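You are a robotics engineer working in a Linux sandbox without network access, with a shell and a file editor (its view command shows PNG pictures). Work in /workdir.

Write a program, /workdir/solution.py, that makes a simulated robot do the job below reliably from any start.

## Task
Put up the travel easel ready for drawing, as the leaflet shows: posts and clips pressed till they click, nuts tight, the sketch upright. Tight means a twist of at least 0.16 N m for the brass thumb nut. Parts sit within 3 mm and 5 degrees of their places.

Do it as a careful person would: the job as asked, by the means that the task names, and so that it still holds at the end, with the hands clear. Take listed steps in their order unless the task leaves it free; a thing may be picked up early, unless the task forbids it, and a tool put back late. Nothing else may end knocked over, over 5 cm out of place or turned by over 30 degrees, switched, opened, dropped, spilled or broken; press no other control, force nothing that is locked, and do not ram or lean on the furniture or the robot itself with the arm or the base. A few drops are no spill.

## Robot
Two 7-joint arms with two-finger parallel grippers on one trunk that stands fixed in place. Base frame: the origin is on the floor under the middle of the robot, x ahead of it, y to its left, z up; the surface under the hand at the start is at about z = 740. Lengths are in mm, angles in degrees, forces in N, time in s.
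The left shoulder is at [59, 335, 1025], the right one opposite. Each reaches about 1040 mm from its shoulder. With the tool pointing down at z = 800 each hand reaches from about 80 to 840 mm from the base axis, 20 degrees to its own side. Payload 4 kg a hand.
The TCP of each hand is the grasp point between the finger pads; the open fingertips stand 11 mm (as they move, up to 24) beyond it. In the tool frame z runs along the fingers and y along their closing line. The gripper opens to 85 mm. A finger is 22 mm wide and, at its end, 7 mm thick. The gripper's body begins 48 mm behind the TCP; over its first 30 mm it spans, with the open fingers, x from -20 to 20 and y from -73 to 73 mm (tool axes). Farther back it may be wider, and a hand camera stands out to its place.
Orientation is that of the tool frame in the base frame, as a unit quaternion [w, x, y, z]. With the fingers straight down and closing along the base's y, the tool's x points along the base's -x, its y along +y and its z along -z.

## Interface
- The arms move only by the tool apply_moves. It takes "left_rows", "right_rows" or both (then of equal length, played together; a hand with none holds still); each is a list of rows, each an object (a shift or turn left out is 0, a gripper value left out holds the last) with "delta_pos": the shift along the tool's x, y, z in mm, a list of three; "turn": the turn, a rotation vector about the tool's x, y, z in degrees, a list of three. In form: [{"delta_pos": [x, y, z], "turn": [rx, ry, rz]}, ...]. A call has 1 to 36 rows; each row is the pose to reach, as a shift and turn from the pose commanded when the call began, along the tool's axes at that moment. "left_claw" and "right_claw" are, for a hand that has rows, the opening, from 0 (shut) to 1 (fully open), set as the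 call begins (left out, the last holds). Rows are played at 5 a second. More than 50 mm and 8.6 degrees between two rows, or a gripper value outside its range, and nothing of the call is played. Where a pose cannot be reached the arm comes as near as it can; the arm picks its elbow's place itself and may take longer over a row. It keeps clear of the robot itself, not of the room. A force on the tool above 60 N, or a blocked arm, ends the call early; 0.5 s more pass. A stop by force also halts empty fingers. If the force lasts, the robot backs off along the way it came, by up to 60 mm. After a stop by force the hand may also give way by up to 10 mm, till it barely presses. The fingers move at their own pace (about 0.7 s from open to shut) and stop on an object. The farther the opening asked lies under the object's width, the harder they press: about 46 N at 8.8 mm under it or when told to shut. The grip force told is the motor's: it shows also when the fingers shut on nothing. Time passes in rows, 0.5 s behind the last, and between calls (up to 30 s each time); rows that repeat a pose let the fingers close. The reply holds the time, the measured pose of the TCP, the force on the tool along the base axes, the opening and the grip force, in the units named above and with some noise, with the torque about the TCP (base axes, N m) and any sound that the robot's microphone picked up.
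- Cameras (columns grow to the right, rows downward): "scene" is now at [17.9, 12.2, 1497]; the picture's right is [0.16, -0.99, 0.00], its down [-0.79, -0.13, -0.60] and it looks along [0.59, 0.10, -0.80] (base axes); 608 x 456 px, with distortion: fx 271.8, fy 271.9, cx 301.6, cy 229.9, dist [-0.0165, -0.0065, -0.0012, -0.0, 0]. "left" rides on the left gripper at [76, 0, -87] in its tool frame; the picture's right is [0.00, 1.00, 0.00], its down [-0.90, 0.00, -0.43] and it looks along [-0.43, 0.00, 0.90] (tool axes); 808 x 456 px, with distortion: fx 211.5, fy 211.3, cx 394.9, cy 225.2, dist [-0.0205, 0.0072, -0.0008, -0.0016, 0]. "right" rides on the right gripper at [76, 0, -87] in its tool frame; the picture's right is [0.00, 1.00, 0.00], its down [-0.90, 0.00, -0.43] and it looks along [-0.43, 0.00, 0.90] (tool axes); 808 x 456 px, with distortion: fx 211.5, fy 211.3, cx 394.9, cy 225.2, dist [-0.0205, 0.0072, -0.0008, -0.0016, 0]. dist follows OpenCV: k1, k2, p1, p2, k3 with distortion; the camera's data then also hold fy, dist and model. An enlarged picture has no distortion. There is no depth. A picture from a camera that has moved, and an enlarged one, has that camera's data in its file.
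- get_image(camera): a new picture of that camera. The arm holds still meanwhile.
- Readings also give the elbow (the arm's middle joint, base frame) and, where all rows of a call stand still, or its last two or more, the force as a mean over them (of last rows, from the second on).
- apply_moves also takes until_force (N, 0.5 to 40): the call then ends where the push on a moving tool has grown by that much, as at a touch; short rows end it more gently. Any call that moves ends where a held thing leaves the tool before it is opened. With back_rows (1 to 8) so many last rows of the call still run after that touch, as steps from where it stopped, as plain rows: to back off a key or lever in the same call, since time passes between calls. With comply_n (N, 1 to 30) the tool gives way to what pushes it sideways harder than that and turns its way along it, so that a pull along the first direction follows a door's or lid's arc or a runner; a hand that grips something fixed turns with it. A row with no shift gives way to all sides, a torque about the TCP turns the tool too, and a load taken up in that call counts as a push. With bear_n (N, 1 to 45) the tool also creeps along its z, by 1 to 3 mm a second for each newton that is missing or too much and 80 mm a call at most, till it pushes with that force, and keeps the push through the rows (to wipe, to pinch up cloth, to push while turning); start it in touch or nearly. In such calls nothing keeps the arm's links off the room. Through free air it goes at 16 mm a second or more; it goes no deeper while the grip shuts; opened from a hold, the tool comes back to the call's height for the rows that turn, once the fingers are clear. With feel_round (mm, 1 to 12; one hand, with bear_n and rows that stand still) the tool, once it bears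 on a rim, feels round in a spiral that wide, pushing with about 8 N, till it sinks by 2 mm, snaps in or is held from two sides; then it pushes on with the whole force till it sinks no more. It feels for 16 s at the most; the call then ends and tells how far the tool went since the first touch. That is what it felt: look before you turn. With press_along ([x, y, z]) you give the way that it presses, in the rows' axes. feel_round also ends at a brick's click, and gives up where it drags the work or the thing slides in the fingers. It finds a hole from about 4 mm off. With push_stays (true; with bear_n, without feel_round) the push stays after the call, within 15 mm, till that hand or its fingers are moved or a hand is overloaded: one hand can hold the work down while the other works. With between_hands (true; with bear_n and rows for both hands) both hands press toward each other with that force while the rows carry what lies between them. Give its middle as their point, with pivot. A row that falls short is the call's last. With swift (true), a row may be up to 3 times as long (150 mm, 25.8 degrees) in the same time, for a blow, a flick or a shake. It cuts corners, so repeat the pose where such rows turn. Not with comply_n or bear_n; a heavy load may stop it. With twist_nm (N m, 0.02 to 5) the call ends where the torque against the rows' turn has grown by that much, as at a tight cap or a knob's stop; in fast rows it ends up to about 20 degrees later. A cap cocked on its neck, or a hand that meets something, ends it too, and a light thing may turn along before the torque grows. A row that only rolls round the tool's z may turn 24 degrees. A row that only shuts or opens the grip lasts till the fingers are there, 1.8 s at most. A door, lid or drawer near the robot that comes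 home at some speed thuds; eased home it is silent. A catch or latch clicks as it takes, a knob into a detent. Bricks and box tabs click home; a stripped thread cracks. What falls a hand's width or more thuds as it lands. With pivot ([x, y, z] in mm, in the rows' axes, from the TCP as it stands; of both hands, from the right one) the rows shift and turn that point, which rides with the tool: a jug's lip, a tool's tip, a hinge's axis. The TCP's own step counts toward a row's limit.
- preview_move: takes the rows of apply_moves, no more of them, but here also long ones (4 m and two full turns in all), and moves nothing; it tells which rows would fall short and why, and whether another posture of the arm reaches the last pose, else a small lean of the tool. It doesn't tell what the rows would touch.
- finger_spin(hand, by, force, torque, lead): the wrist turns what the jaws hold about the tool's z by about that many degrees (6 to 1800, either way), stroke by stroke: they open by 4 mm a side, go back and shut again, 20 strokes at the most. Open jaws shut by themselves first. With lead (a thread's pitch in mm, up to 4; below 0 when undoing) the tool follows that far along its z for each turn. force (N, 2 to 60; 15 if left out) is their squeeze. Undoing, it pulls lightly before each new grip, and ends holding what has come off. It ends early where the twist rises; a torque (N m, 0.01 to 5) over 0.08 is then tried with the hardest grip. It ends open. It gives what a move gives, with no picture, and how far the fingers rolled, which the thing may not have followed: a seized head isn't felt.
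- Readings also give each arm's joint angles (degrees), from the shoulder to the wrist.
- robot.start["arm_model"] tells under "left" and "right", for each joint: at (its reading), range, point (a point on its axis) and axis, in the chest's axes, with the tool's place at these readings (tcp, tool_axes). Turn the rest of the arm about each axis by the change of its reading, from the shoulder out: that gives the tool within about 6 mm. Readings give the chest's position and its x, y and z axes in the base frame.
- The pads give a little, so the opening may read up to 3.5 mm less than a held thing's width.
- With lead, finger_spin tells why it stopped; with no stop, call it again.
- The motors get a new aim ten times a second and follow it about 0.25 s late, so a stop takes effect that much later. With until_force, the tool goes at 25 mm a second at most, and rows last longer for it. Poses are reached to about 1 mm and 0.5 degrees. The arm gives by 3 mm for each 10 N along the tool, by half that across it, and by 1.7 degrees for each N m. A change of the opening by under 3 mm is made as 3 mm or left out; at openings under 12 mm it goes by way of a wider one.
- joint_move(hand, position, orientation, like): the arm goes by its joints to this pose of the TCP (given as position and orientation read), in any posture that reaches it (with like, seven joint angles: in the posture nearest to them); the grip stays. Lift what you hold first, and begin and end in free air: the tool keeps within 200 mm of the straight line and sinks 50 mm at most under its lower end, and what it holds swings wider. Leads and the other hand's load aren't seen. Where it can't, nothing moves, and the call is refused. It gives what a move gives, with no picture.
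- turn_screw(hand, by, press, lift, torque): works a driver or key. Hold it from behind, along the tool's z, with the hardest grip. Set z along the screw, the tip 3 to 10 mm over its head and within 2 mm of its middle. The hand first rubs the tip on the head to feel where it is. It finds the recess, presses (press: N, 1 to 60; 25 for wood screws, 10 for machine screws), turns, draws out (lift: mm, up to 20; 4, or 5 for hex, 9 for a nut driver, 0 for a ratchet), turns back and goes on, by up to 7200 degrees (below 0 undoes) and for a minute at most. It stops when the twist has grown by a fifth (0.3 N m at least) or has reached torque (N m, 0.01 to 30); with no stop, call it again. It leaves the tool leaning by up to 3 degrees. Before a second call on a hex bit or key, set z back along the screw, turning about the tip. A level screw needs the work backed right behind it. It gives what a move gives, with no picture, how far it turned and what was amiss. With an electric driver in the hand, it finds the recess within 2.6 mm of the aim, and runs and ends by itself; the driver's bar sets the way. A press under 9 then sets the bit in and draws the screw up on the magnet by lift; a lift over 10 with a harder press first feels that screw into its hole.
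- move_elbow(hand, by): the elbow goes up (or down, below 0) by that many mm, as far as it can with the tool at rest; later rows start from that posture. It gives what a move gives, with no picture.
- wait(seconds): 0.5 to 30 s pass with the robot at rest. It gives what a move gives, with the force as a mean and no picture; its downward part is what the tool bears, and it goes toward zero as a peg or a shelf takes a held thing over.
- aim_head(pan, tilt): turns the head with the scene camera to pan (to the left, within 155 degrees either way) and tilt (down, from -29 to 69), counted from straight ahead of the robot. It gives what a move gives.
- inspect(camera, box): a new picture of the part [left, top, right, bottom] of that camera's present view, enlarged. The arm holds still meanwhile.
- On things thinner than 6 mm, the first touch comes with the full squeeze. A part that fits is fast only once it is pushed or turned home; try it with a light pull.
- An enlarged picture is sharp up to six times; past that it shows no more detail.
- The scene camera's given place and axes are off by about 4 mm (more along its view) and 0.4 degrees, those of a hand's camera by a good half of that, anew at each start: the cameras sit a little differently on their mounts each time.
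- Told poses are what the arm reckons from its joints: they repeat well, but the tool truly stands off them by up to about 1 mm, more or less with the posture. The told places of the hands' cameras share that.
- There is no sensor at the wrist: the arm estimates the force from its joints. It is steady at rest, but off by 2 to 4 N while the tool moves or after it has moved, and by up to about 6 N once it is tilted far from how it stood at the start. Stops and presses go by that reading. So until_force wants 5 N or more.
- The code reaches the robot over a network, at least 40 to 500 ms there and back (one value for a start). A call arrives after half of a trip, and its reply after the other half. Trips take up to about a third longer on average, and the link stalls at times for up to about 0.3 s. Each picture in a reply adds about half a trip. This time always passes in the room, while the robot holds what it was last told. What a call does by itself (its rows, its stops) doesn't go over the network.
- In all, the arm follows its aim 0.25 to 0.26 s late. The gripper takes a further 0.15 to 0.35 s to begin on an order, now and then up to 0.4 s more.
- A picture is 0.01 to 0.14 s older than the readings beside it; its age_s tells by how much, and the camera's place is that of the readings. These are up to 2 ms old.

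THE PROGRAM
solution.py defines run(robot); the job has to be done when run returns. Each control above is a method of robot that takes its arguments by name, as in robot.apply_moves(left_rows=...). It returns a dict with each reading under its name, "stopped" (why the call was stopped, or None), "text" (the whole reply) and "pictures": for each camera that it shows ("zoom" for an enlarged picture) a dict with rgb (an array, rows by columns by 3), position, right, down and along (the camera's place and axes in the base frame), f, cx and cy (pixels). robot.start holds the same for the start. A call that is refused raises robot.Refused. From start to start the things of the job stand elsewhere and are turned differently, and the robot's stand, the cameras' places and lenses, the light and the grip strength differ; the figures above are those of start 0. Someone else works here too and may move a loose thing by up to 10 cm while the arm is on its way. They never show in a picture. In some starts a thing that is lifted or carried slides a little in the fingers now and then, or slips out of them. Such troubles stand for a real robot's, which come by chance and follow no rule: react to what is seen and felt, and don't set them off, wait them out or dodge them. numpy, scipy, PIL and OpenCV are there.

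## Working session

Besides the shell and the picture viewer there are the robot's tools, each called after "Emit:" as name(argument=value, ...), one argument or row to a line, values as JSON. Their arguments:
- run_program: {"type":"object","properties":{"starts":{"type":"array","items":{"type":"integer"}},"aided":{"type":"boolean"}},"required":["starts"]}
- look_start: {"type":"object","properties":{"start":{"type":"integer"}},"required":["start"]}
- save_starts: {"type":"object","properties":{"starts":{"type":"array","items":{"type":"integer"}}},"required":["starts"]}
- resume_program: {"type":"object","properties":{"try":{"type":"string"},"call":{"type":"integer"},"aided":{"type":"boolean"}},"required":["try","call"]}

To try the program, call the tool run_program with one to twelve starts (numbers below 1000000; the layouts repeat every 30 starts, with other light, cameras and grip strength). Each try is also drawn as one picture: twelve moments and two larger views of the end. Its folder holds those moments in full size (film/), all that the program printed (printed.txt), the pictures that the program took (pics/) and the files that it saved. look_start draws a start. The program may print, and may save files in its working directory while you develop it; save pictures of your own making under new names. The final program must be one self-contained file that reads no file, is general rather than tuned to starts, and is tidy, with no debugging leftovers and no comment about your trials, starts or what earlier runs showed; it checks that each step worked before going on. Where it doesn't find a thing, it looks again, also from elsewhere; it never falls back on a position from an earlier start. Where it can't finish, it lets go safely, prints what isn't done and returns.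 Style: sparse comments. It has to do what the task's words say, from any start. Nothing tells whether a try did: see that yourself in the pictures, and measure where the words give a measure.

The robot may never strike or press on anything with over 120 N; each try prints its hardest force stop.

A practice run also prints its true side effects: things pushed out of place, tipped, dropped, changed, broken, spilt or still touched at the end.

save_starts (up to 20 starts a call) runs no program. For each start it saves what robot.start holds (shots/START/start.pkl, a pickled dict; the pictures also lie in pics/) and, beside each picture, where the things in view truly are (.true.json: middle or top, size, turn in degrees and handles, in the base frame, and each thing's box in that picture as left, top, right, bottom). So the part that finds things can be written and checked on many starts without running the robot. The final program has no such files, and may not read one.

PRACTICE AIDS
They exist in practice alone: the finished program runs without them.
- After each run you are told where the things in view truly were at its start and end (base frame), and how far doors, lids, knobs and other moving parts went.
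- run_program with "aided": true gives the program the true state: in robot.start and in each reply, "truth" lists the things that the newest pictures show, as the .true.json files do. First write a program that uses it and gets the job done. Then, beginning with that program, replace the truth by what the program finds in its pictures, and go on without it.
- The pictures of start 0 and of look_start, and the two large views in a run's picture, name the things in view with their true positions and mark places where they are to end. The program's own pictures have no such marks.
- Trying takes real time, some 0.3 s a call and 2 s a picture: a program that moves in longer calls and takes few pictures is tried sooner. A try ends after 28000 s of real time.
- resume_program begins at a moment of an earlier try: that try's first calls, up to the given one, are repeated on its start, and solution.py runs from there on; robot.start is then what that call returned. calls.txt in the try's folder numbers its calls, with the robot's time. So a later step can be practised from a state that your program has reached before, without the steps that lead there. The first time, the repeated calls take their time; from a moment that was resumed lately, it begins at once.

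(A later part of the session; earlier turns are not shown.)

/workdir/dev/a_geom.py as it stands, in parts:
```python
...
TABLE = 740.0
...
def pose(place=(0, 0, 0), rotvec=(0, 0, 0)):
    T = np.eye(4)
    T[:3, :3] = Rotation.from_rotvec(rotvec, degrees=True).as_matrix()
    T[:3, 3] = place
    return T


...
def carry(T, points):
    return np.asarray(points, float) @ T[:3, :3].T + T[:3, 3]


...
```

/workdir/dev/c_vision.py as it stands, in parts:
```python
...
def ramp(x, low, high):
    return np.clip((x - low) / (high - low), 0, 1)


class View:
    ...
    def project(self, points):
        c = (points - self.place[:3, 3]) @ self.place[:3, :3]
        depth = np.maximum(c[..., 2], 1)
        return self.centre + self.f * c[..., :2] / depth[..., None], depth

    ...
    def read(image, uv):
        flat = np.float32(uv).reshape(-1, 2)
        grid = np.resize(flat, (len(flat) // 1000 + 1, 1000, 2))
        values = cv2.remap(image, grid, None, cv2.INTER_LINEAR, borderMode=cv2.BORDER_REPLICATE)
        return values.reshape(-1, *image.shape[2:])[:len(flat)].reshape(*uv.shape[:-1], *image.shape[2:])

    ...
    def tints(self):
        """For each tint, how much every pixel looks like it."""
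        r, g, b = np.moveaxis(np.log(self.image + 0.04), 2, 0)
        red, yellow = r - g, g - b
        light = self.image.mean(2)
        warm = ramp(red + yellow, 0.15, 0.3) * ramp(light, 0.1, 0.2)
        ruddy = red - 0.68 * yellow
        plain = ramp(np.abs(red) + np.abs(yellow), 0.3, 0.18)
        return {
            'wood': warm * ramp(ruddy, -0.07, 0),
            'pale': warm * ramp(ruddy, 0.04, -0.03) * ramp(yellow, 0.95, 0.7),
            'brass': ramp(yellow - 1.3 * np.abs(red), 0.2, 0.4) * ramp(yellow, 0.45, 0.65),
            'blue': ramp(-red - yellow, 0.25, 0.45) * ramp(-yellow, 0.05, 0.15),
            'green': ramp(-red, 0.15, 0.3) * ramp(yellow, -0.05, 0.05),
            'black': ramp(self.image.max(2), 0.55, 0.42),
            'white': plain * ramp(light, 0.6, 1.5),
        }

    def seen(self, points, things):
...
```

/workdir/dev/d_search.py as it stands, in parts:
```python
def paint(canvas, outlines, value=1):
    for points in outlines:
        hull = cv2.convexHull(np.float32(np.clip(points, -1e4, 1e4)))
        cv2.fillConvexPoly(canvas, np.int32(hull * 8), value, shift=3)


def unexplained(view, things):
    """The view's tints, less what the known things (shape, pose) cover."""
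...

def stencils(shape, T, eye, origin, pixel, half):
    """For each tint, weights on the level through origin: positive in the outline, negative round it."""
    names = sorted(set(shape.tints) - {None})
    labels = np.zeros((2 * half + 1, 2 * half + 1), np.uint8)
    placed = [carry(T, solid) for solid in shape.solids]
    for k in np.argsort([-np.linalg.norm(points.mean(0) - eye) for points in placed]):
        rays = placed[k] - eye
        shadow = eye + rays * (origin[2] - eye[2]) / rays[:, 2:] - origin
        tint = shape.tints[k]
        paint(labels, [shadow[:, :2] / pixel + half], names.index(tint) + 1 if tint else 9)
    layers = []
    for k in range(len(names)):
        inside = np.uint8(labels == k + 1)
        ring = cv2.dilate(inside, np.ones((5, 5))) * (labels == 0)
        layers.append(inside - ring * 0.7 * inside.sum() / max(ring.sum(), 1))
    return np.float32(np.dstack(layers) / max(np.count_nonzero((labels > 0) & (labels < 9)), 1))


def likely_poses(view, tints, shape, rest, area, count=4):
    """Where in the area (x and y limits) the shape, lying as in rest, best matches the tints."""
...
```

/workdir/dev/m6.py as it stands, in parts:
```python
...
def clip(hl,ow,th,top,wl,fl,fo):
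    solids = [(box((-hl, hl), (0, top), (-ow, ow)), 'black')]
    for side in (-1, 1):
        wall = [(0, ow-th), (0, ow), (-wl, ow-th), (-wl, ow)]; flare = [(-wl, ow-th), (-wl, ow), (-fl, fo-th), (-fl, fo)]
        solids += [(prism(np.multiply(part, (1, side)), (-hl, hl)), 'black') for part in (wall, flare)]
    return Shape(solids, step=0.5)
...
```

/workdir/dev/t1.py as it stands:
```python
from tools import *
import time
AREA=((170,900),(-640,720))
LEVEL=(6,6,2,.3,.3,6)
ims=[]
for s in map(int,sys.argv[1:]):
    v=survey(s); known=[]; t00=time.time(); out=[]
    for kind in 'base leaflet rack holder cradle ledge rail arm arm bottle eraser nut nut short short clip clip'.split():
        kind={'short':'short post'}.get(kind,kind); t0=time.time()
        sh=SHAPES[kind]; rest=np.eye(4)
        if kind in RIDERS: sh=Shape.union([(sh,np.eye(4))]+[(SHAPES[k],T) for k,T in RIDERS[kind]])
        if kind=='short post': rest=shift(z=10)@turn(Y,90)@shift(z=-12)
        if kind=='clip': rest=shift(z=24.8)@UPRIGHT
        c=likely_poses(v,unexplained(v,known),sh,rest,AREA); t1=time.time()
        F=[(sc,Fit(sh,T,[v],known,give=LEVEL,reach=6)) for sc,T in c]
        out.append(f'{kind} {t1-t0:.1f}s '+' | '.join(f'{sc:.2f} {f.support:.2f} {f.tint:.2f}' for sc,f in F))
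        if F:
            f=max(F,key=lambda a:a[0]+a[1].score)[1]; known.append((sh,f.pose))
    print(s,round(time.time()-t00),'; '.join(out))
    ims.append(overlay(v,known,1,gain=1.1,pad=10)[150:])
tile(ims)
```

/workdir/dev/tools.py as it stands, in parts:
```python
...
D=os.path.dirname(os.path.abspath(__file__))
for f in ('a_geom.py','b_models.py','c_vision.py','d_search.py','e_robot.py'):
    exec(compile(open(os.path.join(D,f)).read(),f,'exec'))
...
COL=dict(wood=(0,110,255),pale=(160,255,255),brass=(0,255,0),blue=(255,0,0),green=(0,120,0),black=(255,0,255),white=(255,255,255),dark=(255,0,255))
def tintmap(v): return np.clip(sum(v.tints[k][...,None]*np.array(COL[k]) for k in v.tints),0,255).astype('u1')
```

View /tmp/a.png

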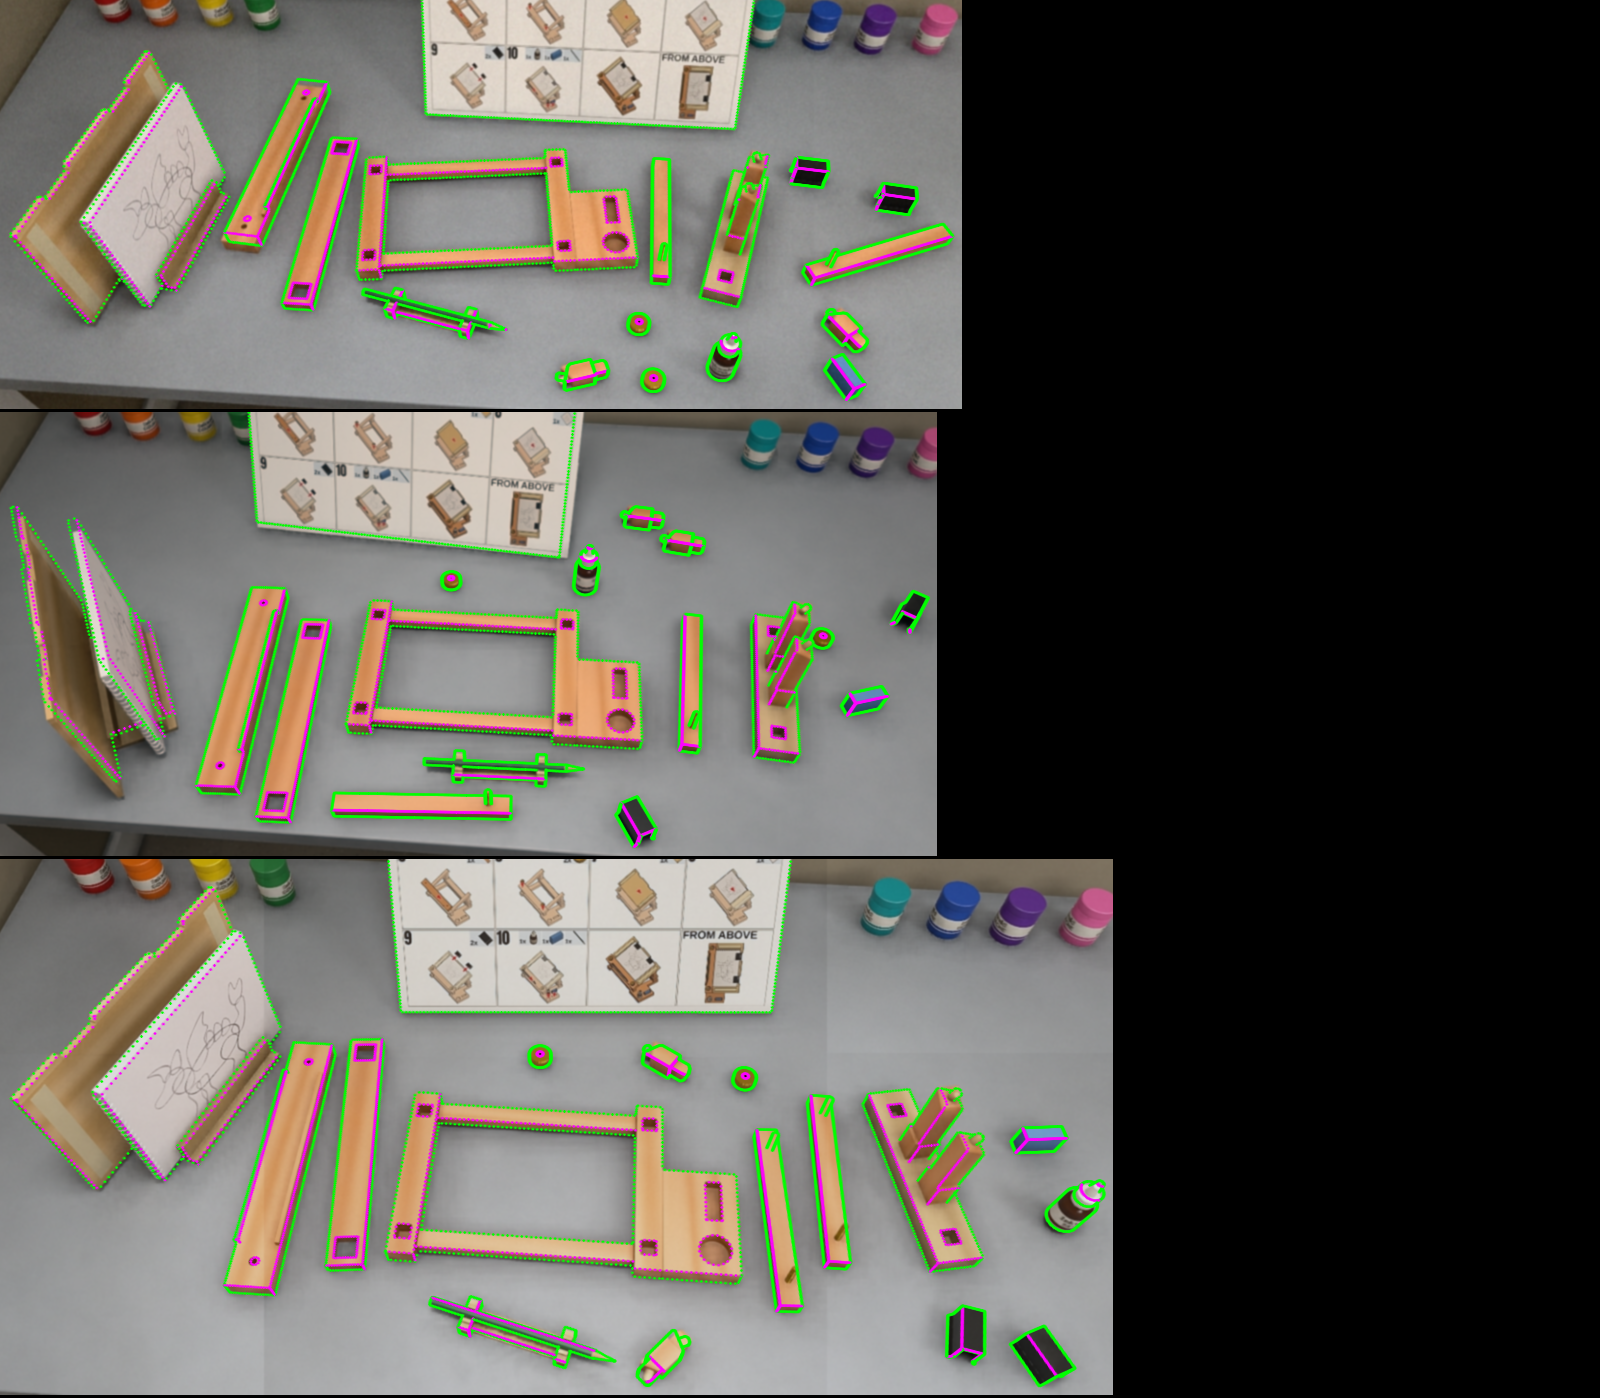

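```bash
cd /workdir/dev; python - <<'E'
s=open('c_vision.py').read()
s=s.replace("""            'white': plain * ramp(light, 0.6, 1.5),
""","""            'white': plain * ramp(light, 0.6, 1.5),
            'clutter': 1 - plain * ramp(light, 0.3, 0.42),
""")
open('c_vision.py','w').write(s)
s=open('d_search.py').read()
s=s[:s.index('def stencils')]+'''class Search:
    """Slides and turns the outline of a shape, lying as in rest, over the tints of a view."""

    def __init__(self, view, tints, shape, rest):
        self.view, self.tints, self.shape, self.rest = view, tints, shape, rest
        self.names = sorted(set(shape.tints) - {None})
        corners = carry(rest, shape.corners)
        self.height, self.width = np.ptp(corners[:, 2]), np.hypot(*corners[:, :2].T).max()
        self.level = TABLE + corners[:, 2].min() + self.height / 2

    def stencil(self, T, origin, pixel, half):
        """Weights on the level through origin: for each tint inside the outline, for clutter round it."""
        eye = self.view.place[:3, 3]
        rays = [carry(T, solid) - eye for solid in self.shape.solids]
        labels = np.zeros((2 * half + 1, 2 * half + 1), np.uint8)
        for k in np.argsort([-np.linalg.norm(r.sum(0)) / len(r) for r in rays]):
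            shadow = eye + rays[k] * (origin[2] - eye[2]) / rays[k][:, 2:] - origin
            tint = self.shape.tints[k]
            paint(labels, [shadow[:, :2] / pixel + half], self.names.index(tint) + 1 if tint else 9)
        layers = [np.float32(labels == k + 1) for k in range(len(self.names))]
        area = max(sum(layer.sum() for layer in layers), 1)
        ring = np.float32(cv2.dilate(labels, np.ones((5, 5))) > 0) - (labels > 0)
        return [layer / area for layer in layers] + [ring * -0.7 / max(ring.sum(), 1)]

    def scan(self, x, y, cell, pixel, yaws):
        """The peaks (score, x, y, yaw) within cell pixels of a spot."""
        origin, eye = np.array([x, y, self.level]), self.view.place[:3, 3]
        slant = min(np.hypot(*(origin - eye)[:2]) / (eye[2] - self.level), 2)
        half = int((self.width * 1.15 + self.height * slant / 1.6) / pixel) + 3
        steps = np.arange(-cell - half, cell + half + 1) * pixel
        uv = np.float32(self.view.project(origin + np.dstack(np.meshgrid(steps, steps, 0)))[0])
        maps = [cv2.remap(self.tints[name], uv, None, cv2.INTER_LINEAR) for name in self.names + ['clutter']]
        best, best_yaw = np.zeros((2, 2 * cell + 1, 2 * cell + 1))
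        for yaw in yaws:
            weights = self.stencil(pose((x, y, TABLE), Z * yaw) @ self.rest, origin, pixel, half)
            if any(w.sum() > 0.15 and m.sum() < 0.25 * np.count_nonzero(w) for m, w in zip(maps, weights)):
                break
            score = sum(cv2.matchTemplate(m, w, cv2.TM_CCORR) for m, w in zip(maps, weights))
            best_yaw[score > best] = yaw
            best = np.maximum(best, score)
        return [(best[r, c], x + (c - cell) * pixel, y + (r - cell) * pixel, best_yaw[r, c])
                for r, c in np.argwhere((best > 0.1) & (best == cv2.dilate(best, np.ones((7, 7)))))]

    def best(self, area, count=4):
        """The likeliest poses, with their scores, in an area given by its x and y limits."""
        pixel = np.clip(self.shape.radius / 20, 2.2, 10)
        cell = int(np.clip(9000 / self.height, 16 * pixel + 70, 300) / pixel / 2)
        yaws, yaw_step = np.linspace(0, 360, int(3 * self.width / pixel), endpoint=False, retstep=True)
        spots = itertools.product(*(np.arange(low, high, 2 * cell * pixel) + cell * pixel for low, high in area))
        peaks = sorted((peak for x, y in spots for peak in self.scan(x, y, cell, pixel, yaws)), reverse=True)
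        found = []
        for _, x, y, yaw in peaks[:count + 2]:
            finer = self.scan(x, y, 9, pixel / 2.5, yaw + np.linspace(-1, 1, 9) * yaw_step)
            found += sorted(finer)[-1:]
        return [(score, pose((x, y, TABLE), Z * yaw) @ self.rest) for score, x, y, yaw in sorted(found)[::-1][:count]]
'''
open('d_search.py','w').write(s)
s=open('t1.py').read()
s=s.replace("likely_poses(v,unexplained(v,known),sh,rest,AREA)","Search(v,unexplained(v,known),sh,rest).best(AREA)").replace("reach=6","reach=4").replace("for sc,f in F))","for sc,f in F[:3]))")
open('t1.py','w').write(s)
E
sed -i 's/for k in v.tints)/for k in v.tints if k in COL)/' tools.py; python t1.py 9 11 18 27
```

```text
9 29 base 1.8s 0.90 1.00 0.97 | 0.67 0.53 0.85 | 0.51 0.35 0.72; leaflet 3.8s 0.78 0.15 0.75 | 0.78 0.14 0.75 | 0.77 0.18 0.79; rack 3.9s 0.79 0.59 0.84 | 0.55 0.14 0.81 | 0.53 0.15 0.53; holder 4.3s 0.86 0.89 0.88 | 0.71 0.89 0.88 | 0.33 0.20 0.59; cradle 0.3s 0.64 0.56 0.72 | 0.28 0.35 0.48; ledge 1.1s 0.91 0.97 0.99 | 0.91 0.97 0.99 | 0.68 0.29 0.78; rail 1.1s 0.89 0.71 0.94 | 0.80 0.31 0.77 | 0.45 0.18 0.49; arm 3.1s 0.90 0.97 0.93 | 0.88 0.86 0.80 | 0.88 0.87 0.80; arm 3.0s 0.88 0.87 0.80 | 0.50 0.50 0.41 | 0.47 0.38 0.50; bottle 1.9s 0.69 0.88 0.69 | 0.53 0.22 0.55 | 0.53 0.25 0.67; eraser 0.2s 0.84 0.65 0.82 | 0.67 0.47 0.91 | 0.29 0.60 0.58; nut 0.1s 0.78 0.80 0.77 | 0.78 0.98 0.81 | 0.44 0.43 0.97; nut 0.1s 0.78 0.80 0.77 | 0.44 0.43 0.97 | 0.43 0.43 0.99; short post 0.7s 0.83 0.68 0.90 | 0.75 0.70 0.86 | 0.63 0.28 0.84; short post 0.7s 0.75 0.70 0.86 | 0.63 0.28 0.84 | 0.56 0.38 0.71; clip 0.4s 0.91 0.96 0.90 | 0.86 0.89 0.83 | 0.73 0.40 0.79; clip 0.4s 0.86 0.89 0.83 | 0.73 0.40 0.79 | 0.34 0.26 0.82
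11 29 base 1.6s 0.92 0.97 0.97 | 0.53 0.40 0.68 | 0.48 0.39 0.67; leaflet 3.9s 0.84 0.12 0.78 | 0.81 0.19 0.76 | 0.81 0.19 0.76; rack 3.9s 0.75 0.60 0.73 | 0.48 0.22 0.58 | 0.45 0.16 0.42; holder 4.8s 0.82 0.83 0.83 | 0.45 0.30 0.54 | 0.33 0.08 0.73; cradle 0.4s 0.64 0.80 0.67 | 0.19 0.28 0.26; ledge 1.2s 0.92 0.96 0.98 | 0.82 0.75 0.89 | 0.68 0.23 0.71; rail 1.2s 0.90 0.69 0.94 | 0.90 0.70 0.92 | 0.53 0.32 0.61; arm 3.4s 0.91 1.00 0.87 | 0.91 1.00 0.87 | 0.90 0.59 0.75; arm 3.3s 0.90 0.59 0.75 | 0.90 0.59 0.75 | 0.37 0.21 0.43; bottle 1.4s 0.52 0.16 0.53 | 0.49 0.15 0.49; eraser 0.2s 0.83 0.81 0.83 | 0.61 0.45 0.90 | 0.32 0.50 0.59; nut 0.1s 0.66 0.91 0.77 | 0.62 0.93 0.78 | 0.61 0.93 0.79; nut 0.1s 0.62 0.93 0.78 | 0.61 0.93 0.79 | 0.41 0.54 1.00; short post 0.7s 0.72 0.74 0.86 | 0.71 0.72 0.86 | 0.62 0.38 0.84; short post 0.7s 0.71 0.72 0.86 | 0.62 0.38 0.84 | 0.60 0.36 0.85; clip 0.3s 0.76 0.95 0.88 | 0.72 0.95 0.88 | 0.65 0.38 0.93; clip 0.3s 0.65 0.38 0.93 | 0.64 0.24 0.77 | 0.64 0.27 0.80
18 29 base 1.4s 0.93 0.89 0.97 | 0.63 0.54 0.84 | 0.56 0.53 0.82; leaflet 3.3s 0.83 0.14 0.78 | 0.77 0.14 0.76 | 0.75 0.21 0.85; rack 3.7s 0.73 0.62 0.83 | 0.50 0.29 0.46 | 0.47 0.25 0.43; holder 4.5s 0.81 0.84 0.87 | 0.35 0.05 0.71 | 0.34 0.05 0.65; cradle 0.3s 0.69 0.69 0.78 | 0.47 0.53 0.65 | 0.15 0.09 0.57; ledge 1.2s 0.94 0.97 0.99 | 0.94 0.97 0.99 | 0.94 0.97 0.99; rail 1.2s 0.89 0.70 0.95 | 0.70 0.32 0.75 | 0.48 0.26 0.57; arm 3.4s 0.90 0.69 0.92 | 0.89 0.96 0.93 | 0.87 0.87 0.82; arm 3.4s 0.89 0.57 0.75 | 0.77 0.44 0.72 | 0.65 0.45 0.58; bottle 2.1s 0.62 0.90 0.67 | 0.52 0.25 0.65 | 0.52 0.27 0.63; eraser 0.2s 0.82 0.72 0.79 | 0.65 0.45 0.85 | 0.26 0.54 0.62; nut 0.1s 0.72 0.99 0.75 | 0.70 0.99 0.80 | 0.44 0.56 1.00; nut 0.1s 0.72 0.99 0.75 | 0.44 0.56 1.00 | 0.44 0.37 1.00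; short post 0.7s 0.81 0.69 0.91 | 0.74 0.44 0.84 | 0.63 0.27 0.90; short post 0.7s 0.74 0.44 0.84 | 0.63 0.27 0.90 | 0.56 0.44 0.71; clip 0.5s 0.91 0.93 0.88 | 0.71 0.91 0.83 | 0.64 0.37 0.97; clip 0.4s 0.71 0.91 0.83 | 0.64 0.37 0.97 | 0.54 0.21 0.96
27 28 base 1.5s 0.88 0.99 0.98 | 0.58 0.42 0.82 | 0.48 0.40 0.76; leaflet 3.7s 0.81 0.10 0.83 | 0.79 0.13 0.73 | 0.75 0.11 0.73; rack 3.6s 0.77 0.71 0.82 | 0.77 0.71 0.82 | 0.47 0.12 0.45; holder 4.5s 0.88 0.85 0.90 | 0.65 0.40 0.75 | 0.43 0.22 0.64; cradle 0.3s 0.67 0.64 0.81 | 0.20 0.17 0.45; ledge 1.1s 0.91 0.99 0.99 | 0.77 0.62 0.82 | 0.71 0.32 0.63; rail 1.1s 0.88 0.99 0.97 | 0.70 0.55 0.68 | 0.47 0.31 0.70; arm 3.2s 0.91 0.96 0.94 | 0.91 0.99 0.98 | 0.81 0.83 0.76; arm 3.5s 0.91 0.96 0.94 | 0.81 0.83 0.76 | 0.44 0.29 0.69; bottle 1.4s 0.64 0.91 0.69; eraser 0.2s 0.84 0.72 0.83 | 0.62 0.42 0.91 | 0.28 0.53 0.61; nut 0.1s 0.75 1.00 0.85 | 0.70 1.00 0.83 | 0.43 0.51 1.00; nut 0.1s 0.70 1.00 0.83 | 0.43 0.51 1.00 | 0.43 0.54 1.00; short post 0.8s 0.77 0.74 0.84 | 0.75 0.75 0.87 | 0.75 0.75 0.87; short post 0.8s 0.77 0.74 0.84 | 0.64 0.33 0.92 | 0.63 0.33 0.88; clip 0.4s 0.91 0.93 0.89 | 0.80 0.86 0.90 | 0.69 0.30 0.94; clip 0.4s 0.80 0.86 0.90 | 0.69 0.30 0.94 | 0.59 0.42 0.91
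```

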